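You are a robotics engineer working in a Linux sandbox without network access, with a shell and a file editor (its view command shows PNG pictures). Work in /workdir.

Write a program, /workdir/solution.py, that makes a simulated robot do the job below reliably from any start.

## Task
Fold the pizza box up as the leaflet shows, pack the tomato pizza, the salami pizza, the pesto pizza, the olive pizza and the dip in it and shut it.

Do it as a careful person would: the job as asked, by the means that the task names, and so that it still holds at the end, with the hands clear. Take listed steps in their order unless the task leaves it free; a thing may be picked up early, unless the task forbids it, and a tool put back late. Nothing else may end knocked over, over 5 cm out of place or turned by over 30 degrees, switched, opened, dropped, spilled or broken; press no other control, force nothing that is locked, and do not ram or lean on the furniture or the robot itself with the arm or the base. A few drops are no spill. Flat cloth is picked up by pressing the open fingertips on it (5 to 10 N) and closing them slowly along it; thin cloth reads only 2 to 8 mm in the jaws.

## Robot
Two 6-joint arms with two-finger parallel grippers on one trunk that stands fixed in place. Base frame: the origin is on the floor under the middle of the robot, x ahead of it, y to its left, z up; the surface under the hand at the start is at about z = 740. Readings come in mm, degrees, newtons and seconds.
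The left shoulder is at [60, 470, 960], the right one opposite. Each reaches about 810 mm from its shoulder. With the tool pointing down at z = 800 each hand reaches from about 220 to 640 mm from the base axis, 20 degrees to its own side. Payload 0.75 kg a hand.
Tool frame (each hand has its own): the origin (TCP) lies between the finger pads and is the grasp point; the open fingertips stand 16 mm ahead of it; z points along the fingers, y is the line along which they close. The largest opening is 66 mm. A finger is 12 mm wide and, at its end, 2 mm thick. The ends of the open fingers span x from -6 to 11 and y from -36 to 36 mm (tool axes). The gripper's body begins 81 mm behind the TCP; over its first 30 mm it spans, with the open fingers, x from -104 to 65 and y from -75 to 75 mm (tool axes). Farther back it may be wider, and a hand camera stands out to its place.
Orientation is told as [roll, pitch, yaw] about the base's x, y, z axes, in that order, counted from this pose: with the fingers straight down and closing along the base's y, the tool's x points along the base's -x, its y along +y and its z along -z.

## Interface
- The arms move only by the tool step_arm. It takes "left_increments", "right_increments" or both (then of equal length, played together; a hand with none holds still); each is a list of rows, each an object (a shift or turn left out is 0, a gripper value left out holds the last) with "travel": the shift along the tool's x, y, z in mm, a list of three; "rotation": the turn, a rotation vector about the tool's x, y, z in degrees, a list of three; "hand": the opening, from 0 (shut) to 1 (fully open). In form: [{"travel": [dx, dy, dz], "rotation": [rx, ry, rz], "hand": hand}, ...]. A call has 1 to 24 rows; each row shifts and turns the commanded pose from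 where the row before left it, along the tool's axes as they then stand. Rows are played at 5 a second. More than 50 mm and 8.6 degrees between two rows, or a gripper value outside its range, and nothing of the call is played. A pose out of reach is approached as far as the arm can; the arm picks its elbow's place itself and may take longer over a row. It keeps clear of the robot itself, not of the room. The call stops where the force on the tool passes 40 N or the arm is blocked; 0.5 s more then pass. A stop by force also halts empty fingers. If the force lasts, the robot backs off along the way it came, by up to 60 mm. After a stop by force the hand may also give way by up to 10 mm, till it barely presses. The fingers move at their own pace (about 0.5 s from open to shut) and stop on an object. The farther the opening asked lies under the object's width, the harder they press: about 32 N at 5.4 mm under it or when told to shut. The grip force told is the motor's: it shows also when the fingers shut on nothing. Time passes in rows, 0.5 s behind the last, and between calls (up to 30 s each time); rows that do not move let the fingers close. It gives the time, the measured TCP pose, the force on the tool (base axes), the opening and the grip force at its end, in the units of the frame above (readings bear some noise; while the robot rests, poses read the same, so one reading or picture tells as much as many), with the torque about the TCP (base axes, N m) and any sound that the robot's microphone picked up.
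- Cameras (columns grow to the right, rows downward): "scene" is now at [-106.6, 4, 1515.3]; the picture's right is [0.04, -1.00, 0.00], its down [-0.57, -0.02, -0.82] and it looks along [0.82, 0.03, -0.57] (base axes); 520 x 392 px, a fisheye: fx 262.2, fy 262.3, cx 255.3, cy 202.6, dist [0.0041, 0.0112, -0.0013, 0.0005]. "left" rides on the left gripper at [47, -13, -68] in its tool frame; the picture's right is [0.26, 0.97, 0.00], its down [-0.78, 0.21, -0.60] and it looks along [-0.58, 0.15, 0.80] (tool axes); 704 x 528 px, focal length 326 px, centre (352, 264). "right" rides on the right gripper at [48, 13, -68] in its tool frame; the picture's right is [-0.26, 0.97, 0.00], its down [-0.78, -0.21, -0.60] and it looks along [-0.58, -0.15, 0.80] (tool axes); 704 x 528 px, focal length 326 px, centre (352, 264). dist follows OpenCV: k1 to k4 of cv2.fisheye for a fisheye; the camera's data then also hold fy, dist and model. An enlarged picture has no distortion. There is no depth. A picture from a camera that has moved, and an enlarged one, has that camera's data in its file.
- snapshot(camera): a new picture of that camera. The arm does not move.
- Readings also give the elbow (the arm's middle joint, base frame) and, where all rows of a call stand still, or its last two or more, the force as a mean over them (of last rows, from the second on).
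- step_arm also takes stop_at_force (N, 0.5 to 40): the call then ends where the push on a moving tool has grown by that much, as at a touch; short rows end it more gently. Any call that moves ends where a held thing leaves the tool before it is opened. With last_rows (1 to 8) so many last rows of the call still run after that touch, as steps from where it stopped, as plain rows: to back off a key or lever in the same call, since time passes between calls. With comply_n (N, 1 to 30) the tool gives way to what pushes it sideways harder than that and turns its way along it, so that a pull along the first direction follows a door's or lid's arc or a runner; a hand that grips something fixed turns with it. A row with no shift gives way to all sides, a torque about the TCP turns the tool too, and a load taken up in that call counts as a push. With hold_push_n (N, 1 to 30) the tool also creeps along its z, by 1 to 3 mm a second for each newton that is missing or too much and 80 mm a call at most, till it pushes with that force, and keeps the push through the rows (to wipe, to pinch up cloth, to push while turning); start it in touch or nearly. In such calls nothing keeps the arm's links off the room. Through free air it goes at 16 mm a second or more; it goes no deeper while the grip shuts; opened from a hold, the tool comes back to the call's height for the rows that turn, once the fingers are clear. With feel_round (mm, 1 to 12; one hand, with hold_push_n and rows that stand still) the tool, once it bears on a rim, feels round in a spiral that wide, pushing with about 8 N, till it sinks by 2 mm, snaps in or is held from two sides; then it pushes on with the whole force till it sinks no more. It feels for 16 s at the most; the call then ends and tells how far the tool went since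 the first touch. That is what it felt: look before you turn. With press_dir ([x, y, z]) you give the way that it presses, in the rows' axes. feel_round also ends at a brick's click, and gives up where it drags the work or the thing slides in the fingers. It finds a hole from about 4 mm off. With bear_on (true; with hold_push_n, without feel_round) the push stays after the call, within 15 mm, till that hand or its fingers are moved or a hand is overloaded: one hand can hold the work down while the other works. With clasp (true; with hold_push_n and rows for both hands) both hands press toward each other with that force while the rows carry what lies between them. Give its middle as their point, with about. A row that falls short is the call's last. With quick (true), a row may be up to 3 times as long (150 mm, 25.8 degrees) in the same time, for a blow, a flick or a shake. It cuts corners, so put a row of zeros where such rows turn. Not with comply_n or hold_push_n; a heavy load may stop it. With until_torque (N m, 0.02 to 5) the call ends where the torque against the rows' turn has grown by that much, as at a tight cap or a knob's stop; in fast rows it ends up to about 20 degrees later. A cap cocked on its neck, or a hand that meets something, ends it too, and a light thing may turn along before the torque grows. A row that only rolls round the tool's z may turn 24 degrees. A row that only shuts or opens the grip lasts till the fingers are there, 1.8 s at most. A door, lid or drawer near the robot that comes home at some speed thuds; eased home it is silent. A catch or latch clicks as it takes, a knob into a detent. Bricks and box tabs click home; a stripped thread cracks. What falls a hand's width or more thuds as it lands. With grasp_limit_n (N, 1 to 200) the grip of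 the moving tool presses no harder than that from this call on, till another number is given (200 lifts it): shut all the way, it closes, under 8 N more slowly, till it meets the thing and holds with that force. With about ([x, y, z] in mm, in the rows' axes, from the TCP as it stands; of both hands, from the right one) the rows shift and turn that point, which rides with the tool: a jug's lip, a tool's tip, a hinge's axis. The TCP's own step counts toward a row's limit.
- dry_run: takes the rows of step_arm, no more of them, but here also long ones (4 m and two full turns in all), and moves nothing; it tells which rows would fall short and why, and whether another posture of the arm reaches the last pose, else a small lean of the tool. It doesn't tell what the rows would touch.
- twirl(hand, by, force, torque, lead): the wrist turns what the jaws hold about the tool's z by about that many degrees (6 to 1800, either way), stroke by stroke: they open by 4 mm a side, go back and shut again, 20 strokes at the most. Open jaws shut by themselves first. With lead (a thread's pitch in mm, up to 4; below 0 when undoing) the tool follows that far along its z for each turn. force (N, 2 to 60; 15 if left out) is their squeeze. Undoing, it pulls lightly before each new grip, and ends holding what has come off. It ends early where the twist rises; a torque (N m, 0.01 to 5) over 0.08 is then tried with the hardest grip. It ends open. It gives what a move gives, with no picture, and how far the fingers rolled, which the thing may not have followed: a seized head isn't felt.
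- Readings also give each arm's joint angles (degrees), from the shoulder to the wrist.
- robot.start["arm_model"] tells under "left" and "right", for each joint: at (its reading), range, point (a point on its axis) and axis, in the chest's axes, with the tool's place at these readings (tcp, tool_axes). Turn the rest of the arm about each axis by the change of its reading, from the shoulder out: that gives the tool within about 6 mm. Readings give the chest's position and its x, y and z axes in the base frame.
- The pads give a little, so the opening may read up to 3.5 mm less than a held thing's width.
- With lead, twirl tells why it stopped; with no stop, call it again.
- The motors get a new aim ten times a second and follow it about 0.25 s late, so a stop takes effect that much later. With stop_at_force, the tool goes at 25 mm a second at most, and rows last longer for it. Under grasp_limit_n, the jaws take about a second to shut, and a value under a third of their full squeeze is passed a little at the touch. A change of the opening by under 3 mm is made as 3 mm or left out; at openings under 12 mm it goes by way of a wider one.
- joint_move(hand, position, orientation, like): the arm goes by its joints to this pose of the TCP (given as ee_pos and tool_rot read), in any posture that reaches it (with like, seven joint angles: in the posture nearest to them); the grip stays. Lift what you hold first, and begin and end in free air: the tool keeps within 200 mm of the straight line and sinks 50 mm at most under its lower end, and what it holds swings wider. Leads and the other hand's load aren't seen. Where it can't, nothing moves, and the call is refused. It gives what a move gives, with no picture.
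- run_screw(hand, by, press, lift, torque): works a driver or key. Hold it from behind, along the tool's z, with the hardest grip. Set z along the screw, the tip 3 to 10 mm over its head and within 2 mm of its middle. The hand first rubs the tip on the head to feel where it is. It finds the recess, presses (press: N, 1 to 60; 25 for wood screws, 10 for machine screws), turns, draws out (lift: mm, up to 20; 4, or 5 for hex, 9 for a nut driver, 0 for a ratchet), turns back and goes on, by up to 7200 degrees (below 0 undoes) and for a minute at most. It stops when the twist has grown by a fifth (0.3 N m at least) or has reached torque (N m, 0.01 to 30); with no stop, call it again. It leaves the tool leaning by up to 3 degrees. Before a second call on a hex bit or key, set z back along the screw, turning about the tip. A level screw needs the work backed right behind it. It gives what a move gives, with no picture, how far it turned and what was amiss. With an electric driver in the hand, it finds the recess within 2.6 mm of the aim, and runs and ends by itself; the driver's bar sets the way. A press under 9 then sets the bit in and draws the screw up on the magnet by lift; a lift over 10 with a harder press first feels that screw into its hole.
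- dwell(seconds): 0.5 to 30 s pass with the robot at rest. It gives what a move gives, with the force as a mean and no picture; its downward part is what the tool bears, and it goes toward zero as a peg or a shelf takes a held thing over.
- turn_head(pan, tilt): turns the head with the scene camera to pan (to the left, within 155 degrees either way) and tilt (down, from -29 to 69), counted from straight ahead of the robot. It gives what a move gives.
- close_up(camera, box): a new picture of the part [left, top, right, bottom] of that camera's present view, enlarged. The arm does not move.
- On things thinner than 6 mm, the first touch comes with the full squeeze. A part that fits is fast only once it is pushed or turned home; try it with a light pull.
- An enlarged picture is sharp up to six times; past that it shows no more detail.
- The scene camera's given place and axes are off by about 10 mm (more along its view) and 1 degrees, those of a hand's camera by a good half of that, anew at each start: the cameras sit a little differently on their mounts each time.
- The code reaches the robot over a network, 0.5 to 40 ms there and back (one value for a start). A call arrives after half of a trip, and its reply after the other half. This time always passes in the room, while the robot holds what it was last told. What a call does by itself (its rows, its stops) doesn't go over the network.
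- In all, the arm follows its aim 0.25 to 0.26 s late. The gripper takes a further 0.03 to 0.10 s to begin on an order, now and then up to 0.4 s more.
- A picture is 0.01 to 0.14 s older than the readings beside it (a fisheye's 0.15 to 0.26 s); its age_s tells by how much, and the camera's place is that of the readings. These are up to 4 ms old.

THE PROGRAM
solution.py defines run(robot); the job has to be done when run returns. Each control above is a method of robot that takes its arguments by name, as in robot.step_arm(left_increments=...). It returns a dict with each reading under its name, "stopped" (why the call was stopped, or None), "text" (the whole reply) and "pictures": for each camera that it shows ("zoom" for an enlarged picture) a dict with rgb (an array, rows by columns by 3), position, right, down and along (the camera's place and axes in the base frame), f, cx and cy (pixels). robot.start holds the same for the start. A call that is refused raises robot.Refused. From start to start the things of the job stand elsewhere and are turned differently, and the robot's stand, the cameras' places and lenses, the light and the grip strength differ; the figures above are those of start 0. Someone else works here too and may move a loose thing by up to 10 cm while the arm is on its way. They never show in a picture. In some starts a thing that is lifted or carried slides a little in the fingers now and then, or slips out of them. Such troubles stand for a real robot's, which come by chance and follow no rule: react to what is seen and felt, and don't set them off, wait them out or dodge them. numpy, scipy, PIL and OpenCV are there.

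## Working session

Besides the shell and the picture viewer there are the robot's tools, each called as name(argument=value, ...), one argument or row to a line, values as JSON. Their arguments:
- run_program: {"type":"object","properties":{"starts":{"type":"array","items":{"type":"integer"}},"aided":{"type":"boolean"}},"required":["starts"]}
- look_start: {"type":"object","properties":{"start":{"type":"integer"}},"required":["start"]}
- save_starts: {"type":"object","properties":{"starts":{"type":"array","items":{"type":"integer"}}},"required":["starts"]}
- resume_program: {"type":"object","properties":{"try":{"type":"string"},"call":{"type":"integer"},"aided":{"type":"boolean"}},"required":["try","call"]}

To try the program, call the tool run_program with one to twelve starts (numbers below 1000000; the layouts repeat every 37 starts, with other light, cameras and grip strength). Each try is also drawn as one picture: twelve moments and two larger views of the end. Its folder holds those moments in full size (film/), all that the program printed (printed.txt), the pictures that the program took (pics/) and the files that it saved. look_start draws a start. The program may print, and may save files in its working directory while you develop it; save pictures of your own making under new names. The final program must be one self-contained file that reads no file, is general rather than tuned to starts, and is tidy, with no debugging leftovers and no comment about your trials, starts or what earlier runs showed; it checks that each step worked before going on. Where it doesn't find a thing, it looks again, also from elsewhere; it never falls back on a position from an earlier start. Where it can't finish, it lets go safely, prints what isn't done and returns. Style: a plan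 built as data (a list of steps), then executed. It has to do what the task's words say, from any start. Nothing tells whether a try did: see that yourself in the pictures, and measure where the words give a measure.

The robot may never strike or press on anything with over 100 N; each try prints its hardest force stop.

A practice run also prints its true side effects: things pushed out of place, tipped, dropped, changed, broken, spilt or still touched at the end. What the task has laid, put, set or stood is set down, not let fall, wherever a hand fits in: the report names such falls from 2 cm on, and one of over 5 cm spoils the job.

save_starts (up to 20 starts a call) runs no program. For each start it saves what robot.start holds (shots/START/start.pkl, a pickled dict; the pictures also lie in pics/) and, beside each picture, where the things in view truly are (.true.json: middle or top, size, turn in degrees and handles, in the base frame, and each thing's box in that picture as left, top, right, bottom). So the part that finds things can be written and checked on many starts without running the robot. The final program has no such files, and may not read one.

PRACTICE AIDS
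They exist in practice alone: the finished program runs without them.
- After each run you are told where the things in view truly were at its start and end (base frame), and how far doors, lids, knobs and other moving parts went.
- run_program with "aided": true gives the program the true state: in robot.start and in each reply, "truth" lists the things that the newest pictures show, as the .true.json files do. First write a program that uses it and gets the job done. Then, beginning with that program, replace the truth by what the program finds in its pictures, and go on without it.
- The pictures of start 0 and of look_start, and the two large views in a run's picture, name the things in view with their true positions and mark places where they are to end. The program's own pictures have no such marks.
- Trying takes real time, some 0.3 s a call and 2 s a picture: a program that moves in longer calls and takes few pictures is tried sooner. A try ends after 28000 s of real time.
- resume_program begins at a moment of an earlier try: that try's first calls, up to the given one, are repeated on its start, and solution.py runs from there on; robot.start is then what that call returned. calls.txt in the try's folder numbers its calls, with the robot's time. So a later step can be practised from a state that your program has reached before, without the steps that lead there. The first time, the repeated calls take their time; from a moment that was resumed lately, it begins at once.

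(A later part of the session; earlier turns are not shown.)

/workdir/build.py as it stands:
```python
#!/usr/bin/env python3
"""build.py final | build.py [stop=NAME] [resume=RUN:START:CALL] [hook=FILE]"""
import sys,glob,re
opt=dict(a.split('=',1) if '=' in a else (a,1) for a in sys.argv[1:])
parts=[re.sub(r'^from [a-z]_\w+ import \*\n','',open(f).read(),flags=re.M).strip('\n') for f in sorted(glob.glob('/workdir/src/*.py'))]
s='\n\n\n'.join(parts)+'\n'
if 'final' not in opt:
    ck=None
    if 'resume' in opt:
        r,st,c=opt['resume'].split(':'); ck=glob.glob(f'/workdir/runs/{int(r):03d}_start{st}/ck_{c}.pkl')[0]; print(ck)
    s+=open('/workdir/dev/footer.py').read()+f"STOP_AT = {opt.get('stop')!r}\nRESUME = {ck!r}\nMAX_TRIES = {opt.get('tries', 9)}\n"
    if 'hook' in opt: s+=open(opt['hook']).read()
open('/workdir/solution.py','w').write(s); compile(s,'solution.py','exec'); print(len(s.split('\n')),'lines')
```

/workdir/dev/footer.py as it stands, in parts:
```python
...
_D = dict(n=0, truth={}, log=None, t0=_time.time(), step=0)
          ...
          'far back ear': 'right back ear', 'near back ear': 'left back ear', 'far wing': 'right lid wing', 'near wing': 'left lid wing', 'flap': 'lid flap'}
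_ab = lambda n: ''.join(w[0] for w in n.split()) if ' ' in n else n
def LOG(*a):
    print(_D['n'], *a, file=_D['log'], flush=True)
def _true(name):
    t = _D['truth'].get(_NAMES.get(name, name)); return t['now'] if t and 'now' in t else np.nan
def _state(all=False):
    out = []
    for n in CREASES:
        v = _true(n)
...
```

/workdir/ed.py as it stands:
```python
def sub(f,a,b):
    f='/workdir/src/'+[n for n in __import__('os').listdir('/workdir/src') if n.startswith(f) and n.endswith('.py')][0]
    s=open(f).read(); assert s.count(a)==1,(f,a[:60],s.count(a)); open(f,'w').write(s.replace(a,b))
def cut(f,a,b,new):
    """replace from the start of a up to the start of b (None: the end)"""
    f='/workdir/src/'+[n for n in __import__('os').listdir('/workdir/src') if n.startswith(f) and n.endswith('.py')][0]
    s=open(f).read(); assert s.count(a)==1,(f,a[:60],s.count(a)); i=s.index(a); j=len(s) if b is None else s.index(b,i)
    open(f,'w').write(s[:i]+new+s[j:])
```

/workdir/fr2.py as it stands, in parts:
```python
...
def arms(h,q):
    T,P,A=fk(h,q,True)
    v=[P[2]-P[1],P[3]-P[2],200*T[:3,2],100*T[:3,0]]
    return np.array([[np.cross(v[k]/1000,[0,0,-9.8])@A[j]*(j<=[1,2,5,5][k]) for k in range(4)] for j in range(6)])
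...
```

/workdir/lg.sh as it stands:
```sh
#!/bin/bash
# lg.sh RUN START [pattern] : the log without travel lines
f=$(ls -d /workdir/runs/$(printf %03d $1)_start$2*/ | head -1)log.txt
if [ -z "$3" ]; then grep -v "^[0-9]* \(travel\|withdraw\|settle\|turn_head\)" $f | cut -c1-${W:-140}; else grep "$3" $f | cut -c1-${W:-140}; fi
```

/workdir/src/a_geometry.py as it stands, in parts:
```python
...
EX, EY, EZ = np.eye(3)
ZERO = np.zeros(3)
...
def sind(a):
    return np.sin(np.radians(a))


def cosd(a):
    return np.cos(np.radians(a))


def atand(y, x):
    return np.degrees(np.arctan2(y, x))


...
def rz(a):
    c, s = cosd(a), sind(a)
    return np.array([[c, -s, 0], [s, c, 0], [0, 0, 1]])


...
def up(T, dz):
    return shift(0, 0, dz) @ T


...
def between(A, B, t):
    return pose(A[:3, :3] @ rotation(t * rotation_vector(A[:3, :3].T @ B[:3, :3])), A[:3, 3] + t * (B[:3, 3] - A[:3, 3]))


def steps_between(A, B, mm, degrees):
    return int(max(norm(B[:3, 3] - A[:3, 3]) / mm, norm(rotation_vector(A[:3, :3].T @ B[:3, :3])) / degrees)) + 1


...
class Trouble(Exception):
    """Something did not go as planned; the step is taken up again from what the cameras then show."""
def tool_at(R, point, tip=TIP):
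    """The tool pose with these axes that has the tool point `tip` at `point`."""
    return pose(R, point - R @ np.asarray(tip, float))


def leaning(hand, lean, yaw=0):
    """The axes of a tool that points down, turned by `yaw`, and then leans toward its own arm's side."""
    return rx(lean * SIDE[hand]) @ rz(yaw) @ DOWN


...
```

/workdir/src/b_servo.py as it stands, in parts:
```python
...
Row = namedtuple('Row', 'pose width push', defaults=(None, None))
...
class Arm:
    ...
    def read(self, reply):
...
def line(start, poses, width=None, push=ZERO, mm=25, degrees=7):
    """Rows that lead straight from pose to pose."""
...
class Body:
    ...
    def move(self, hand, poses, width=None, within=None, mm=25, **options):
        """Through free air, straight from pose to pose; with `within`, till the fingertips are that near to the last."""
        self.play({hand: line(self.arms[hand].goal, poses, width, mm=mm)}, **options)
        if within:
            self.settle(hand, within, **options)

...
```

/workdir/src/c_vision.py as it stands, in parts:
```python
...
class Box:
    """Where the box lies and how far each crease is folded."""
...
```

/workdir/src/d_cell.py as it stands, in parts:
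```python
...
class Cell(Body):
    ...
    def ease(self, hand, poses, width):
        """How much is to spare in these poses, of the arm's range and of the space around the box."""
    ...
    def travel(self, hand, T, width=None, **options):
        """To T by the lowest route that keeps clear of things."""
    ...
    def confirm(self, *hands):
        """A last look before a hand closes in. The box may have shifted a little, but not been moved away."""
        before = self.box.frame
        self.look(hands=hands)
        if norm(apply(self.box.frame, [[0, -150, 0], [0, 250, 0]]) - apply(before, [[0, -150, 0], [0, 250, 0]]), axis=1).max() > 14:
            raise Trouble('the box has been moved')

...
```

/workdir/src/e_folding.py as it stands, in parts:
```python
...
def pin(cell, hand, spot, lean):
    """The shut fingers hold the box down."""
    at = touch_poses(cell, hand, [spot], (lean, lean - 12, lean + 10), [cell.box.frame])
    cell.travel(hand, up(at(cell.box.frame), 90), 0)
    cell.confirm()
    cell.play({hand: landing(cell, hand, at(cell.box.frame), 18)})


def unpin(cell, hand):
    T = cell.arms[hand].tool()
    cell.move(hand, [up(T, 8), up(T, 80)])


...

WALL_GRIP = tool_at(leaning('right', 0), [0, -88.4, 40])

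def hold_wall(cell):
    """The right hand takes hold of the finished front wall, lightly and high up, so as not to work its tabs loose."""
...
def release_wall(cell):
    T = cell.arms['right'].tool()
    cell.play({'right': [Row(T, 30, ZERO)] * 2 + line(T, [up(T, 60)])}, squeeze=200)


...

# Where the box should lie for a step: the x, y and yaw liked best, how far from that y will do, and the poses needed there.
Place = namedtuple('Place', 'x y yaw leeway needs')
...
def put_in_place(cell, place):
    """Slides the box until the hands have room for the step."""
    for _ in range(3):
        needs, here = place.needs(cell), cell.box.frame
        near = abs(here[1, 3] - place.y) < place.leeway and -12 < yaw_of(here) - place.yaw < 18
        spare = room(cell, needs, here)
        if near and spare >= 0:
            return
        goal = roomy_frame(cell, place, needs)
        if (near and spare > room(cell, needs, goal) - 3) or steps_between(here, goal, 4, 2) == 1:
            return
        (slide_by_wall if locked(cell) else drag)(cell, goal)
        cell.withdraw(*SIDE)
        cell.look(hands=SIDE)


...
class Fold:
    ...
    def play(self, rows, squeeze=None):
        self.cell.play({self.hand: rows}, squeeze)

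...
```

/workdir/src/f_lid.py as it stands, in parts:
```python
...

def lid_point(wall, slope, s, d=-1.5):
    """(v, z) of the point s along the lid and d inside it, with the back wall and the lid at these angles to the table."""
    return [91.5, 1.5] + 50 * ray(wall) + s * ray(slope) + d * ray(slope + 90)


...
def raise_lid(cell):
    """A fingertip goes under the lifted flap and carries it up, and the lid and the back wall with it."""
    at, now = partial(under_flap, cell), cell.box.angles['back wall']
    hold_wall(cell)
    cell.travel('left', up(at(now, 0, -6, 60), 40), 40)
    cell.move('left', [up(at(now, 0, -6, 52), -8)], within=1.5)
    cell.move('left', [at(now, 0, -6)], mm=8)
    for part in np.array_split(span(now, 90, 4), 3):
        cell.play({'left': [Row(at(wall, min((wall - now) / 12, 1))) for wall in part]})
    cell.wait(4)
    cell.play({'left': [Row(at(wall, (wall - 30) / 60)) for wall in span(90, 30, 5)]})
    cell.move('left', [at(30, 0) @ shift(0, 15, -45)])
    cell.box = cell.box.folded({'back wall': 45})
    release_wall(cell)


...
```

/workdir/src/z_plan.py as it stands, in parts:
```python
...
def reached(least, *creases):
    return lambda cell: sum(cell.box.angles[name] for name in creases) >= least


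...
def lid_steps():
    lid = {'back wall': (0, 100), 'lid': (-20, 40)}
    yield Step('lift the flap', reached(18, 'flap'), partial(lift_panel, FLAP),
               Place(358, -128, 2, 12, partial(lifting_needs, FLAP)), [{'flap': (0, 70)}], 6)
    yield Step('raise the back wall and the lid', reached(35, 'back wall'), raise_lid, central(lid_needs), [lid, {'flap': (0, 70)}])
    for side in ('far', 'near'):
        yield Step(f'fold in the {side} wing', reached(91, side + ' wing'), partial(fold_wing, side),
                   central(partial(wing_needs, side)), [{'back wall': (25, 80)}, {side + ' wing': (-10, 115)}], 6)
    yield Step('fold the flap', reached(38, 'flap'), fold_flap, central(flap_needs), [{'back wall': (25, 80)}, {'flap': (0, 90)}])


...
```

```bash
cd /workdir; W=150 ./lg.sh 88 2 | grep -v "roll_edge\|pry" | head -150; cat runs/088_start2/printed.txt
```

```text
488 ==== ATTEMPT lift the flap fw=90 wt=82 iw=97 fs=89 ffe=90 fbe=88 ns=89 nfe=90 nbe=88 box370,-49,742,8,0
490 LOOK [373.1 -47.6 740. ] 7.9 d[3.1 1.4] -0.1 m318/0 rms0.31 wt=88.0(82) iw=102.7(97)
491 hold_wall r:e[-0.7 -0.1  0.7] F[1. 0. 1.] w33.9 g0.1  
492 hold_wall r:e[-2.2 -0.5 -2.2] F[1. 1. 5.] w9.0 g15.4 iw=99 
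493 hold_wall r:e[-2.2 -0.5 -2.2] F[-1. -2.  6.] w8.7 g15.4  
494 slide_by_wall r:e[-1.3  0.6 -0.7] F[ 2.  3. -1.] w8.7 g15.1 box355,-128,742,2,0 
495 release_wall r:e[-0.2  0.2  0.6] F[-0.  0. -2.] w29.7 g0.0 wt=80 box355,-129,742,2,0 
500 LOOK [ 357.6 -127.8  740. ] 2.4 d[2.6 1.2] 0.4 m835/0 rms0.38 wt=87.5(80) iw=102.2(99)
503 LOOK [ 358.1 -127.7  740. ] 2.5 d[3.1 1.3] 0.5 m378/0 rms0.30 wt=87.5(80) iw=102.2(99)
506 bear_down l:e[-1.6 -0.2 -0.1] F[-2.  1. 22.] w52.9 g0.1  
515 hold l:e[-1.8  1.5 -0.3] F[-3.  6. 26.] w46.2 g9.2  
516 hold  
517 let_go l:e[-0.4 -1.6  0.2] F[ 2. -3.  1.] w65.8 g0.0 flap=26 box356,-135,742,2,0 
518 let_go l:e[-0.5  1.8 -1.3] F[ 0.  0. -2.] w66.1 g0.0  
523 LOOK [ 358.6 -134.   740. ] 2.2 d[2.6 1. ] 0.2 m823/0 rms0.40 wt=87.3(80) iw=102.1(99) flap=25.1(26)
523 ==== RESULT 488 lift the flap flap=25(26) ok t62
523 ==== ATTEMPT raise the back wall and the lid fw=90 wt=80 iw=99 flap=26 fs=89 ffe=90 fbe=88 ns=89 nfe=90 nbe=88 box356,-135,742,2,0
525 LOOK [ 358.9 -134.   740. ] 2.2 d[2.9 1. ] 0.2 m320/0 rms0.30 wt=87.3(80) iw=102.1(99)
526 hold_wall r:e[-0.8 -0.5  0.7] F[1. 0. 1.] w33.9 g0.2  
527 hold_wall r:e[-1.2 -0.8 -2. ] F[ 1. -0.  8.] w9.0 g11.3 iw=101 
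528 hold_wall r:e[-1.2 -0.8 -2. ] F[-2. -1.  7.] w9.0 g11.1  
529 slide_by_wall r:e[-0.3  0.3 -1.5] F[-2. -3.  1.] w9.0 g11.3 box356,-33,742,2,0 
530 release_wall r:e[-0.2 -0.2 -1. ] F[ 0.  0. -2.] w30.0 g0.1 wt=78 box356,-32,742,2,0 
535 LOOK [358.5 -31.3 740. ] 2.3 d[2.5 0.7] 0.3 m810/0 rms0.39 wt=87.8(78)
537 LOOK [358.9 -31.2 740. ] 2.4 d[2.9 0.8] 0.4 m349/0 rms0.32 wt=87.8(78)
538 hold_wall r:e[-0.8  1.3 -0.6] F[1. 2. 2.] w33.9 g0.0  
540 hold_wall r:e[-0.5  1.1 -0.1] F[3. 2. 1.] w8.7 g15.1 iw=102 box356,-31,742,2,0 
541 hold_wall r:e[-0.5  1.  -0.2] F[-1. -0.  8.] w8.7 g15.5  
543 raise_lid l:e[ 0.1  0.2 -0. ] F[-2.  0.  2.] w40.0 g0.0  
544 raise_lid l:e[1.2 0.8 0.3] F[-2.  0.  4.] w40.0 g0.0  
545 raise_lid l:e[-0.8  0.8 -0.1] F[ 1.  0. -2.] w40.3 g0.2 fw=90 lid=14 flap=27 box356,-31,743,2,1 
546 raise_lid l:e[-0.   1.2 -1.3] F[-3.  3. -0.] w40.0 g0.2 box356,-31,742,2,0 
547 raise_lid l:e[ 2.3  0.5 -0.4] F[-3.  6. -2.] w40.0 g0.2 lid=12 
548 raise_lid lid=11 
549 raise_lid l:e[-0.9  0.   0.9] F[ 2. -0.  1.] w40.0 g0.0 lid=-0 box356,-31,741,2,0 
550 raise_lid l:e[-1.5 -1.3 -1. ] F[-0. -0. -3.] w40.0 g0.0  
551 release_wall r:e[1.3 1.9 0.5] F[-0.  0. -2.] w29.7 g0.0 fw=90 wt=76 
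558 LOOK [358.2 -30.4 740. ] 2.5 d[2.2 0.6] 0.5 m627/0 rms0.39 wt=88.3(76) bw=35.4(0) lid=0.7(-1) flap=25.6(26)
558 ==== RESULT 523 raise the back wall and  bw=35(0) lid=1(-1) flap=26(26) ok t147
558 ==== ATTEMPT fold in the far wing fw=90 wt=76 iw=102 flap=26 fs=89 ffe=90 fbe=88 ns=89 nfe=90 nbe=88 box356,-31,741,2,0
560 LOOK [358.3 -30.6 740. ] 2.5 d[2.3 0.4] 0.5 m343/0 rms0.31 wt=88.3(76) bw=35.3(0)
561 hold_wall r:e[0.4 1.  0.4] F[0. 0. 1.] w33.9 g0.1  
562 hold_wall r:e[-0.1  0.4 -1.9] F[2. 1. 5.] w8.7 g14.8 iw=104 
563 hold_wall r:e[-0.1  0.4 -1.9] F[-1. -1.  6.] w8.7 g14.5  
565 LOOK [358.5 -30.6 740. ] 2.5 d[2.5 0.4] 0.5 m318/0 rms0.31 wt=88.3(76) bw=35.3(0)
566 bend l:e[-0.8 -0.4 -0.8] F[ 0. -0.  1.] w24.4 g0.1  
567 bend l:e[-1.  -0.9 -1.3] F[-0.  2.  3.] w2.0 g24.0  
568 bend l:e[-0.1 -1.1 -0.1] F[ 4. -1. -1.] w2.2 g24.3 flap=16 fw=115 box355,-31,742,3,0 
569 bend  
570 bend l:e[-0.5 -0.5 -0.9] F[-4.  1. -0.] w17.9 g0.1 flap=20 fw=67 box355,-31,741,3,0 
571 bend l:e[ 0.4 -2.  -0.7] F[-0. -1. -1.] w17.9 g0.0  
572 release_wall r:e[-0.3  0.8  0.2] F[-1. -1. -2.] w29.7 g0.1 wt=75 
579 LOOK [357.6 -30.5 740. ] 2.7 d[2.6 0.5] -0.3 m581/0 rms0.37 wt=88.0(75) bw=35.8(0) flap=25.8(20) fw=65.6(67)
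579 ==== RESULT 558 fold in the far wing bw=36(0) fw=66(67)  t208
579 ==== ATTEMPT fold in the far wing fw=90 wt=75 iw=104 flap=20 fs=89 ffe=90 fbe=88 fw=67 ns=89 nfe=90 nbe=88 box355,-31,741,3,0
581 LOOK [358.  -30.4 740. ] 2.8 d[3.  0.6] -0.2 m291/0 rms0.27 wt=88.0(75) bw=35.6(0) flap=25.7(20)
582 hold_wall r:e[-0.8 -0.2 -0.8] F[0. 1. 1.] w33.9 g0.1  
583 hold_wall r:e[-1.1 -0.3 -2.9] F[ 0. -0.  5.] w8.7 g11.8 iw=105 box355,-32,741,3,0 
584 hold_wall r:e[-1.1 -0.3 -2.9] F[ 0. -0.  8.] w8.7 g11.8  
586 LOOK [357.4 -31.4 740. ] 3.1 d[2.4 0.6] 0.1 m269/0 rms0.31 wt=88.0(75) bw=35.4(0) flap=25.5(20)
587 fold_wing l:e[-0.6  0.1  0.4] F[ 1. -0.  1.] w62.7 g0.2  
588 fold_wing l:e[-1.1 -0.3  0.3] F[ 0.  0. -2.] w10.1 g0.1 box352,-32,741,5,0 
589 fold_wing  
590 fold_wing l:e[-0.8 -0.8 -1.4] F[ 1. -0.  2.] w54.9 g0.1  
591 fold_wing l:e[-1.6 -1.5 -0.5] F[-0. -0. -1.] w54.9 g0.0  
592 release_wall r:e[-0.3  2.1 -0.1] F[-1. -0. -2.] w30.0 g0.0 wt=74 
599 LOOK [353.9 -31.4 740. ] 4.8 d[1.9 0.6] -0.2 m597/0 rms0.38 wt=87.8(74) bw=37.2(0) flap=25.4(20) fw=65.8(67)
599 ==== RESULT 579 fold in the far wing bw=37(0) fw=66(67)  t269
599 ==== ATTEMPT fold in the far wing fw=90 wt=74 iw=105 flap=20 fs=89 ffe=90 fbe=88 fw=67 ns=89 nfe=90 nbe=88 box352,-32,741,5,0
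601 LOOK [354.3 -31.3 740. ] 4.9 d[2.3 0.7] -0.1 m295/0 rms0.30 wt=87.8(74) bw=37.1(0) flap=25.2(20)
602 hold_wall r:e[ 0.4 -0.4 -1.6] F[1. 0. 0.] w33.9 g0.0  
604 hold_wall r:e[ 0.8 -0.5  0.3] F[2. 2. 0.] w9.0 g11.2 iw=106 box351,-33,742,5,0 
605 hold_wall r:e[ 0.8 -0.5  0.2] F[-0. -1. 12.] w9.0 g11.2 box351,-33,741,5,0 
607 LOOK [354.2 -32.4 740. ] 5.0 d[3.2 0.6] 0.0 m271/0 rms0.33 wt=87.8(74) iw=102.6(106) bw=36.7(0) flap=25.0(20)
608 fold_wing l:e[-0.  -0.5 -1.2] F[0. 0. 1.] w63.0 g0.0  
609 fold_wing l:e[-0.5 -0.6 -0.2] F[ 0.  0. -3.] w0.0 g19.2 box348,-32,741,7,0 
610 fold_wing  
611 fold_wing l:e[ 0.4 -0.4 -1.2] F[ 1. -0.  1.] w54.6 g0.1  
612 fold_wing l:e[ 0.6 -1.2 -0.2] F[-1.  0. -2.] w54.6 g0.1  
613 release_wall r:e[ 1.1  0.4 -0.6] F[-0. -0. -1.] w30.0 g0.0 wt=73 
620 LOOK [350.5 -32.2 740. ] 6.8 d[ 2.5 -0.2] -0.2 m590/0 rms0.39 wt=87.9(73) iw=102.7(106) bw=37.0(0) flap=24.8(20) fw=65.9(67)
620 ==== RESULT 599 fold in the far wing bw=37(0) fw=66(67)  t328
620 ==== ATTEMPT fold in the far wing fw=90 wt=73 iw=106 flap=20 fs=89 ffe=90 fbe=88 fw=67 ns=89 nfe=90 nbe=88 box348,-32,741,7,0
622 LOOK [351.1 -31.9 740. ] 6.8 d[3.1 0.1] -0.2 m295/0 rms0.34 wt=87.9(73) iw=102.7(106) bw=36.8(0) flap=23.7(20)
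623 hold_wall r:e[-0.8 -1.  -0.7] F[0. 1. 2.] w33.9 g0.1  
626 hold_wall r:e[ 0.5 -0.3 -0.1] F[1. 2. 0.] w8.7 g11.5 iw=107 box348,-33,742,7,0 
627 hold_wall r:e[ 0.2 -0.6 -0.1] F[2. 0. 6.] w8.7 g11.5 box348,-34,741,7,0 
629 LOOK [350.6 -32.9 740. ] 7.2 d[2.6 1.1] 0.2 m308/0 rms0.38 wt=87.9(73) iw=102.7(107) bw=36.4(0)
630 fold_wing l:e[-0.6  0.3 -1. ] F[0. 2. 2.] w62.7 g0.0  
631 fold_wing l:e[-1.  -0.8 -0.5] F[-1.  1. -2.] w0.0 g19.6 box345,-34,741,9,0 
632 fold_wing  
633 fold_wing l:e[-1.4 -0.8 -0.4] F[ 1. -0.  2.] w54.9 g0.0  
634 fold_wing l:e[ 0.7 -2.4  0.2] F[-1. -0. -1.] w54.9 g0.0  
635 release_wall r:e[1.3 0.7 0.3] F[ 0.  0. -2.] w29.7 g0.0 wt=72 
642 LOOK [347.2 -33.2 740. ] 9.0 d[2.2 0.8] -0.0 m594/0 rms0.38 wt=87.9(72) iw=102.8(107) bw=36.9(0) fw=65.9(67)
642 ==== RESULT 620 fold in the far wing bw=37(0) fw=66(67)  t387
642 ==== ATTEMPT fold in the far wing fw=90 wt=72 iw=107 flap=20 fs=89 ffe=90 fbe=88 fw=67 ns=89 nfe=90 nbe=88 box345,-34,741,9,0
644 LOOK [347.3 -33.5 740. ] 9.0 d[2.3 0.5] -0.0 m336/0 rms0.32 wt=87.9(72) iw=102.8(107) bw=36.8(0)
645 hold_wall r:e[-1.1  0.  -1.2] F[0. 0. 1.] w33.9 g0.0  
647 hold_wall r:e[ 0.2 -0.1 -0.4] F[ 0.  1. -1.] w8.7 g16.3 iw=108 box345,-34,742,9,0 
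648 hold_wall r:e[ 0.2 -0.1 -0.5] F[2. 0. 9.] w8.7 g15.9 box345,-34,741,9,0 
650 LOOK [347.2 -34.  740. ] 9.2 d[2.2 0. ] 0.2 m317/0 rms0.33 wt=87.9(72) iw=102.8(108) bw=36.5(0)
651 fold_wing l:e[0.1 0.  1.1] F[ 1. -0.  1.] w61.9 g0.1  
652 fold_wing l:e[-0.5 -0.8  0.3] F[-2.  0. -2.] w0.0 g18.7 box341,-34,741,11,0 
653 fold_wing  
654 fold_wing l:e[-1.3  0.1  0.7] F[ 0. -0.  1.] w55.2 g0.1  
655 fold_wing l:e[-0.8 -1.6  1.2] F[-1. -0. -2.] w55.2 g0.0  
656 release_wall r:e[ 0.2  0.5 -0.2] F[ 0.  1. -2.] w29.7 g0.0 wt=70 iw=109 
663 LOOK [343.8 -34.2 740. ] 11.0 d[ 2.8 -0.2] -0.0 m601/0 rms0.36 wt=87.7(70) iw=102.6(109) bw=36.9(0) fw=65.4(67)
663 ==== RESULT 642 fold in the far wing bw=37(0) fw=65(67)  t447
663 ==== ATTEMPT fold in the far wing fw=90 wt=70 iw=109 flap=20 fs=89 ffe=90 fbe=88 fw=67 ns=89 nfe=90 nbe=88 box341,-34,741,11,0
665 LOOK [344.1 -34.1 740. ] 11.0 d[ 3.1 -0.1] -0.0 m324/0 rms0.32 wt=87.7(70) iw=102.6(109) bw=36.8(0)
666 hold_wall r:e[-0.6  0.4 -0.1] F[0. 0. 1.] w33.6 g0.1  
667 hold_wall r:e[-0.4 -0.8 -2. ] F[-0.  0.  6.] w8.7 g11.5 iw=111 box342,-36,741,11,0 
668 hold_wall r:e[-0.3 -0.8 -2. ] F[-0. -1.  8.] w8.7 g11.6  
669 slide_by_wall r:e[ 0.2  0.1 -1.2] F[-1. -2. -0.] w8.7 g11.7 wt=68 box354,-33,742,3,0 
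670 release_wall r:e[1.6 1.  0.4] F[ 0. -0. -3.] w29.7 g0.4 fw=61 wt=47 iw=72 nfe=87 box355,-34,766,3,16 
675 LOOK [358.  -37.6 740. ] 3.1 d[2.  0.4] 0.1 m544/0 rms0.39 fw=91.1(52) wt=87.8(47) iw=102.7(72) bw=35.1(0) nfe=90.8(87)
677 LOOK [358.5 -37.5 740. ] 3.2 d[2.5 0.5] 0.2 m310/0 rms0.28 fw=91.1(52) wt=87.8(47) iw=102.7(72) bw=34.9(0) nfe=90.7(87)
678 hold_wall r:e[-0.8  0.   9.9] F[-5. -4. 20.] w34.7 g2.8 fw=50 wt=58 iw=63 ffe=89 ns=90 box356,-38,742,3,0 
682 hold_wall r:e[2.3 1.9 8.7] F[-3. -3. 15.] w31.4 g8.8 fw=47 wt=60 fs=90 ffe=87 ns=90 box358,-32,742,3,0 
683 recover r:e[ 1.5 -0.1 -0.3] F[ 0.  0. -2.] w45.4 g0.0 fw=41 wt=48 iw=68 fs=90 ns=88 nfe=86 box359,-32,741,3,0 
688 LOOK [361.1 -31.4 740. ] 3.4 d[2.1 0.6] 0.4 m585/0 rms0.37 fw=91.1(41) wt=87.8(48) iw=102.7(68) bw=32.5(0) ffe=90.3(87) fw=65.4(67) nfe=91.0(86)
688 ==== RESULT 663 fold in the far wing bw=33(0) fw=65(67)  t486
688 END fw=41 wt=48 iw=68 lid=-1 flap=20 fs=90 ffe=87 fbe=88 fw=67 ns=88 nfe=86 nbe=88 box359,-32,741,3,0
fold in the far wing: the front wall is not in the fingers
calls 688 first not done: fold in the far wing
```

```bash
cd /workdir; for r in 066 067 068; do echo == $r; sed -n '/^def go/,/^def run/p' runs/${r}_start0/solution.py; tail -32 runs/${r}_start0/printed.txt | cut -c1-150; done
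```

```text
== 066
def go(robot):
    b=Bot.load(robot,(56,416)); B=look(b); print(b.angles(),[k for k in b.truth])
    ready(b,'left',B); ready(b,'right',B); drag(b,B,T_of(Rz(6),[350,-60,740]),{'right':(0,-40),'left':(0,210)}); B=look(b); ready(b,'right',B)
    f=Fold(b,'left',crease(look(b),90,0,314.8),41.5,1,key='lid flap'); f.pry(13); look(b); print(b.angles())
    if now(b,'lid flap')<18: Fold(b,'left',crease(look(b),90,0,314.8),41.5,1,key='lid flap').again(now(b,'lid flap'))
    B=look(b); print(b.angles())
    pin(b,'right',B,(0,-10),lean('right',22),20)
    lift_lid(b,B,now(b,'lid flap'))
    for su in (1,-1):
        wing1(b,su); wing2(b,su)
    look(b); print(b.angles())
def run(robot):
 box[366.0, -46.0, 742.0]0 t0 ['pizza box', 'tomato pizza', 'inside', 'salami pizza', 'pesto pizza', 'olive pizza', 'dip', 'lid', 'left lid wing', 'fr
441 bite A [-11.1   1.    3.5] F [ 8.  -1.6 18.9] w 55.0 g 2.6  box[350.0, -60.0, 741.0]4 t0
STOPPED 442 stopped in row 1 (left hand): the force on the tool passed its limit at 47 N (the readings
== 067
def go(robot):
    b=Bot.load(robot,(56,416)); B=look(b); print(b.angles(),[k for k in b.truth])
    ready(b,'left',B); ready(b,'right',B); drag(b,B,T_of(Rz(6),[350,-60,740]),{'right':(0,-40),'left':(0,210)}); B=look(b); ready(b,'right',B)
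    f=Fold(b,'left',crease(look(b),90,0,314.8),41.5,1,key='lid flap'); f.pry(13); look(b); print(b.angles())
    if now(b,'lid flap')<18: Fold(b,'left',crease(look(b),90,0,314.8),41.5,1,key='lid flap').again(now(b,'lid flap'))
    B=look(b); print(b.angles())
    pin(b,'right',B,(0,-10),lean('right',22),20)
    lift_lid(b,B,now(b,'lid flap'))
    for su in (1,-1):
        wing1(b,su); wing2(b,su)
    look(b); print(b.angles())
def run(robot):
 box[366.0, -46.0, 742.0]0 t0 ['pizza box', 'tomato pizza', 'inside', 'salami pizza', 'pesto pizza', 'olive pizza', 'dip', 'lid', 'left lid wing', 'fr
439 bite A [-13.    1.    3.5] F [ 2.4 -0.2 16.5] w 54.1 g 0.3  box[350.0, -62.0, 741.0]5 t0
STOPPED 441 stopped in row 1 (left hand): the force on the tool passed its limit at 45 N (the readings
== 068
def go(robot):
    b=Bot.load(robot,(56,416)); B=look(b); print(b.angles(),[k for k in b.truth])
    ready(b,'left',B); ready(b,'right',B); drag(b,B,T_of(Rz(6),[350,-60,740]),{'right':(0,-40),'left':(0,210)}); B=look(b); ready(b,'right',B)
    f=Fold(b,'left',crease(look(b),90,0,314.8),41.5,1,key='lid flap'); f.pry(13); look(b); print(b.angles())
    if now(b,'lid flap')<18: Fold(b,'left',crease(look(b),90,0,314.8),41.5,1,key='lid flap').again(now(b,'lid flap'))
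    B=look(b); print(b.angles())
    pin(b,'right',B,(0,-10),lean('right',22),20)
    lift_lid(b,B,now(b,'lid flap'))
    for su in (1,-1):
        wing1(b,su); wing2(b,su)
    look(b); print(b.angles())
def run(robot):
 box[366.0, -46.0, 742.0]0 t0 ['pizza box', 'tomato pizza', 'inside', 'salami pizza', 'pesto pizza', 'olive pizza', 'dip', 'lid', 'left lid wing', 'fr
440 bite A [-13.9   1.9   3.8] F [ 1.8 -0.8 15. ] w 53.6 g 0.0  box[349.0, -64.0, 742.0]4 t0
441 bear k1.00 x[-6.9  1.1  6.6] b[-0.2  1.1 -0.5  1.1  0.4 -0.9] A [-13.3   2.    3.5] F [-0.9 -6.6 25.2] w 53.0 g 0.1  box[349.0, -64.0, 742.0]4 t0
449 roll w52 g9 F9,26 k1.0 2|w51 g10 F8,30 k1.0 10|w51 g8 F9,28 k1.0 18|w50 g10 F10,28 k1.0 26|w49 g9 F9,29 k1.0 33|w48 g10 F11,29 k1.0 40|w48 g9 F11,
flap=26 box[351.0, -68.0, 741.0]4 t0
flap=26 box[351.0, -68.0, 741.0]4 t0
463 lift l:e[ 3.3  5.3 -4. ] F[-0.1  1.  -3.1] w40.0 g0.4 lid=14 flap=28 box[351.0, -68.0, 741.0]4 t0
464 lift l:e[ 9.8  6.4 -1.2] F[-3.4  3.5 -0.8] w40.0 g0.5 bw=54 flap=31 box[351.0, -68.0, 741.0]4 t0
465 lift l:e[16.6  4.   4.8] F[-2.6  5.1  0.3] w40.0 g0.0 bw=88 flap=31 box[351.0, -68.0, 741.0]4 t0
467 lid l:e[ 2.8  2.7 -3.8] F[ 0.3 -0.1  1. ] w40.0 g0.0 flap=28 box[351.0, -69.0, 741.0]4 t0
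468 lid l:e[ 1.8  2.4 -5.6] F[ 2.4 -0.3 -1.9] w40.0 g0.1 bw=35 flap=27 box[351.0, -69.0, 741.0]4 t0
475 at l:e[ 1.2 -0.7 -0.8] F[-0.2  0.7 -2.4] w24.1 g0.0 flap=27 box[351.0, -69.0, 741.0]4 t0
476 grip l:e[ 1.8 -1.3  0. ] F[-0.2 -0.1  0.7] w1.8 g32.0 flap=27 box[351.0, -69.0, 741.0]4 t0
477 turn l:e[ 2.1  0.1 -1.5] F[ 5.1 -4.  -1.7] w2.0 g31.3 flap=27 rlw=39 box[351.0, -69.0, 741.0]4 t0
478 turn l:e[ 0.6 -0.1 -1.3] F[ 4.1 -3.  -1.1] w2.0 g31.8 lid=2 flap=27 rlw=81 box[351.0, -69.0, 741.0]4 t0
479 turn l:e[-0.8  0.4 -2.1] F[0.3 0.1 1.1] w2.0 g32.0 lid=2 flap=23 rlw=115 box[351.0, -69.0, 741.0]4 t0
482 wing l:e[ 3.1  2.4 -3. ] F[-0.7 -0.1 -2.2] w17.9 g0.1 flap=23 rlw=66 box[351.0, -69.0, 741.0]4 t0
489 at l:e[-1.7  0.4 -3. ] F[-0.8 -0.6 -1.3] w62.8 g0.1 lid=-1 flap=23 rlw=66 box[350.0, -69.0, 741.0]4 t0
491 pinch l:e[ 2.2  2.  -4. ] F[ 0.5  0.6 -2.5] w45.4 g0.9 lid=-1 flap=23 rlw=81 box[350.0, -69.0, 741.0]4 t0
492 pinch l:e[ 4.2  2.6 -3.6] F[ 4.2 -0.2 -3.3] w33.5 g1.3 lid=-1 flap=23 rlw=103 box[350.0, -69.0, 741.0]4 t0
493 pinch l:e[ 5.9  3.  -2.8] F[ 4.2 -0.2 -3.6] w25.7 g0.9 lid=-1 flap=23 rlw=117 box[349.0, -69.0, 741.0]5 t0
495 pinch l:e[-1.2  2.8  1.9] F[ 3.7 -2.5 -4.4] w14.3 g5.1 lid=-1 flap=23 rlw=143 box[348.0, -67.0, 742.0]7 t0
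498 wing l:e[-2.2  0.9  2.9] F[-0.2 -0.8 -1.8] w53.6 g0.1 flap=23 rlw=84 box[346.0, -68.0, 741.0]9 t0
  # 504 ["w 3: the arm would meet the robot's body; short by 15.0 mm and 0.0 degrees)"]
STOPPED 504  [('left', array([-0.9,  2.3,  2.5]))]
```

```bash
cd /workdir; cat > /tmp/e.py <<'EOF'
import sys; sys.path.insert(0,'/workdir')
from ed import *
cut('e',"WALL_GRIP = ","# Where the box should lie",'''def slide_by_side(cell, goal):
    """The right hand takes a side wall and slides the box. The double front wall would work loose in a grip."""
    grips = [tool_at(leaning('right', 10, 90), [u, -30, 35]) for u in (-86.5, 86.5)]
    grip = max(grips, key=lambda grip: min(cell.ease('right', [frame @ grip for frame in (cell.box.frame, goal)], 24), 15))
    cell.travel('right', up(cell.box.frame @ grip, 60), 24)
    cell.confirm()
    start = cell.box.frame
    cell.move('right', [start @ grip], within=2)
    cell.play({'right': [Row(start @ grip, 0)]}, squeeze=22)
    if not 1 < cell.arms['right'].width < 9:
        raise Trouble('the side wall is not in the fingers')
    shares = np.linspace(0, 1, steps_between(start, goal, 10, 2) + 1)[1:]
    cell.play({'right': [Row(between(start, goal, t) @ grip, 0, -EZ) for t in shares]}, squeeze=22, carrying=True)
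    cell.box = Box(goal, cell.box.angles)
    cell.play({'right': [Row(goal @ grip, 20, ZERO)] * 2 + line(goal @ grip, [up(goal @ grip, 60)])}, squeeze=200)


''')
sub('e',"(slide_by_wall if","(slide_by_side if")
s=open('/workdir/src/f_lid.py').read()
s=s.replace("hold_wall(cell)","pin(cell, 'right', *ON_FLOOR)").replace("release_wall(cell)","unpin(cell, 'right')")
s=s.replace("def lid_point(","ON_FLOOR = (0, -10), 22\n\n\ndef lid_point(",1)
open('/workdir/src/f_lid.py','w').write(s)
sub('z',"reached(35, 'back wall')","reached(24, 'back wall')")
s=open('/workdir/src/z_plan.py').read().replace("{'back wall': (25, 80)}","{'back wall': (15, 80)}"); open('/workdir/src/z_plan.py','w').write(s)
s=open('/workdir/dev/footer.py').read()
s=s.replace("def _true(name):\n","""def _true(name):
    if name == 'back wall' and 'lid' in _D['truth'] and 'pizza box' in _D['truth']:
        b, l = _D['truth']['pizza box'], _D['truth']['lid']; p = rz(-b['yaw']) @ np.subtract(l['centre'], b['centre'])
        return atand(p[2], p[1] - 91.5) - atand(86.65 * sind(l['now']), 50 + 86.65 * cosd(l['now']))
""").replace("_ab = lambda n: ''.join(w[0] for w in n.split()) if ' ' in n else n","_ab = lambda n: n[0] + 'wg' if n.endswith('wing') else ''.join(w[0] for w in n.split()) if ' ' in n else n")
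open('/workdir/dev/footer.py','w').write(s)
EOF
python3 /tmp/e.py; ./build.py resume=87:2:488 tries=2
```

```text
/workdir/runs/087_start2/ck_488.pkl
1794 lines
```

resume_program(
  try="087_start2",
  call=488,
  aided=true,
)

```text
start 2: the program ran to its end; ended at 1316 s after 335 calls; force stops 1, the hardest at 43 N; side effects: none; picture: runs/089_start2/film.png
truly, at the start (base frame, mm): pizza box middle [271.0, 4.0, 741.0], turned 1.0 degrees; tomato pizza middle [528.0, 186.0, 759.0], turned -87.0 degrees; pizza box inside top [271.0, 5.0, 743.0], turned 1.0 degrees; salami pizza middle [528.0, 88.0, 759.0], turned -92.0 degrees; pesto pizza middle [527.0, -10.0, 759.0], turned -88.0 degrees; olive pizza middle [527.0, -108.0, 759.0], turned -93.0 degrees; dip middle [527.0, -199.0, 763.0], turned -90.0 degrees; pizza box wall top middle [273.0, -141.0, 741.0], turned to -0.0 degrees (shut 90.0, open 0.0); pizza box front wall middle [273.0, -113.0, 741.0], turned to -0.0 degrees (shut 90.0, open 0.0); pizza box right front ear middle [384.0, -112.0, 741.0], turned to -0.0 degrees (shut 90.0, open 0.0); pizza box inner wall middle [274.0, -169.0, 741.0], turned to 0.0 degrees (shut 90.0, open 0.0); pizza box right side middle [382.0, 6.0, 741.0], turned to 0.0 degrees (shut 90.0, open 0.0); pizza box back wall middle [268.0, 120.0, 741.0], turned to -0.0 degrees (shut 90.0, open 0.0); pizza box right back ear middle [380.0, 122.0, 741.0], turned to 0.0 degrees (shut 90.0, open 0.0); pizza box right lid wing middle [368.0, 237.0, 741.0], turned to 0.0 degrees (shut 90.0, open 0.0); pizza box lid middle [266.0, 232.0, 741.0], turned to 0.0 degrees (shut 90.0, open 0.0)
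truly, at the end (base frame, mm): pizza box middle [355.0, -44.0, 741.0], turned 0.0 degrees; tomato pizza middle [529.0, 186.0, 759.0], turned -87.0 degrees; pizza box inside top [355.0, -42.0, 743.0], turned 0.0 degrees; salami pizza middle [528.0, 88.0, 759.0], turned -92.0 degrees; pesto pizza middle [528.0, -10.0, 759.0], turned -88.0 degrees; olive pizza middle [527.0, -108.0, 759.0], turned -93.0 degrees; dip middle [527.0, -199.0, 763.0], turned -90.0 degrees; battery barrel middle [298.0, -397.0, 783.0], turned -90.0 degrees; microphone handle middle [418.0, -407.0, 792.0], turned -90.0 degrees; cell holder middle [298.0, -437.0, 753.0], turned -90.0 degrees; pizza box wall top middle [356.0, -132.0, 792.0], turned to 81.7 degrees (shut 90.0, open 0.0); pizza box front wall middle [356.0, -136.0, 767.0], turned to 89.5 degrees (shut 90.0, open 0.0); pizza box left front ear middle [298.0, -133.0, 767.0], turned to 89.6 degrees (shut 90.0, open 0.0); pizza box inner wall middle [356.0, -129.0, 768.0], turned to 97.4 degrees (shut 90.0, open 0.0); pizza box lid flap middle [354.0, 291.0, 759.0], turned to -3.3 degrees (shut 90.0, open 0.0); pizza box left lid wing middle [265.0, 185.0, 772.0], turned to 67.3 degrees (shut 90.0, open 0.0)
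truly, parts that move: pizza box wall top turns from 90 (shut) to 0 (open) degrees: -0 at the start, -0 to 81.9 on the way, 81.7 at the end; pizza box front wall turns from 90 (shut) to 0 (open) degrees: -0 at the start, -0 to 89.5 on the way, 89.5 at the end; pizza box right front ear turns from 90 (shut) to 0 (open) degrees: -0 at the start, -0 to 89.6 on the way, 89.6 at the end; pizza box inner wall turns from 90 (shut) to 0 (open) degrees: 0 at the start, 0 to 97.4 on the way, 97.4 at the end; pizza box right side turns from 90 (shut) to 0 (open) degrees: 0 at the start, 0 to 89.4 on the way, 89.4 at the end; pizza box back wall turns from 90 (shut) to 0 (open) degrees: -0 at the start, -0.1 to 90 on the way, 6.8 at the end; pizza box right back ear turns from 90 (shut) to 0 (open) degrees: 0 at the start, 0 to 88.5 on the way, 88.3 at the end; pizza box right lid wing turns from 90 (shut) to 0 (open) degrees: 0 at the start, -0.5 to 171.3 on the way, 102.5 at the end
fold in the near wing: the box has been moved
fold in the near wing: the box has been moved
fold in the near wing: the box has been moved
fold in the near wing: stopped in row 14 (left hand): the force on the tool passed its limit at 43 N (the readings are from after the stop); the commanded pose is now the measured one
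calls 823 first not done: fold in the near wing
```

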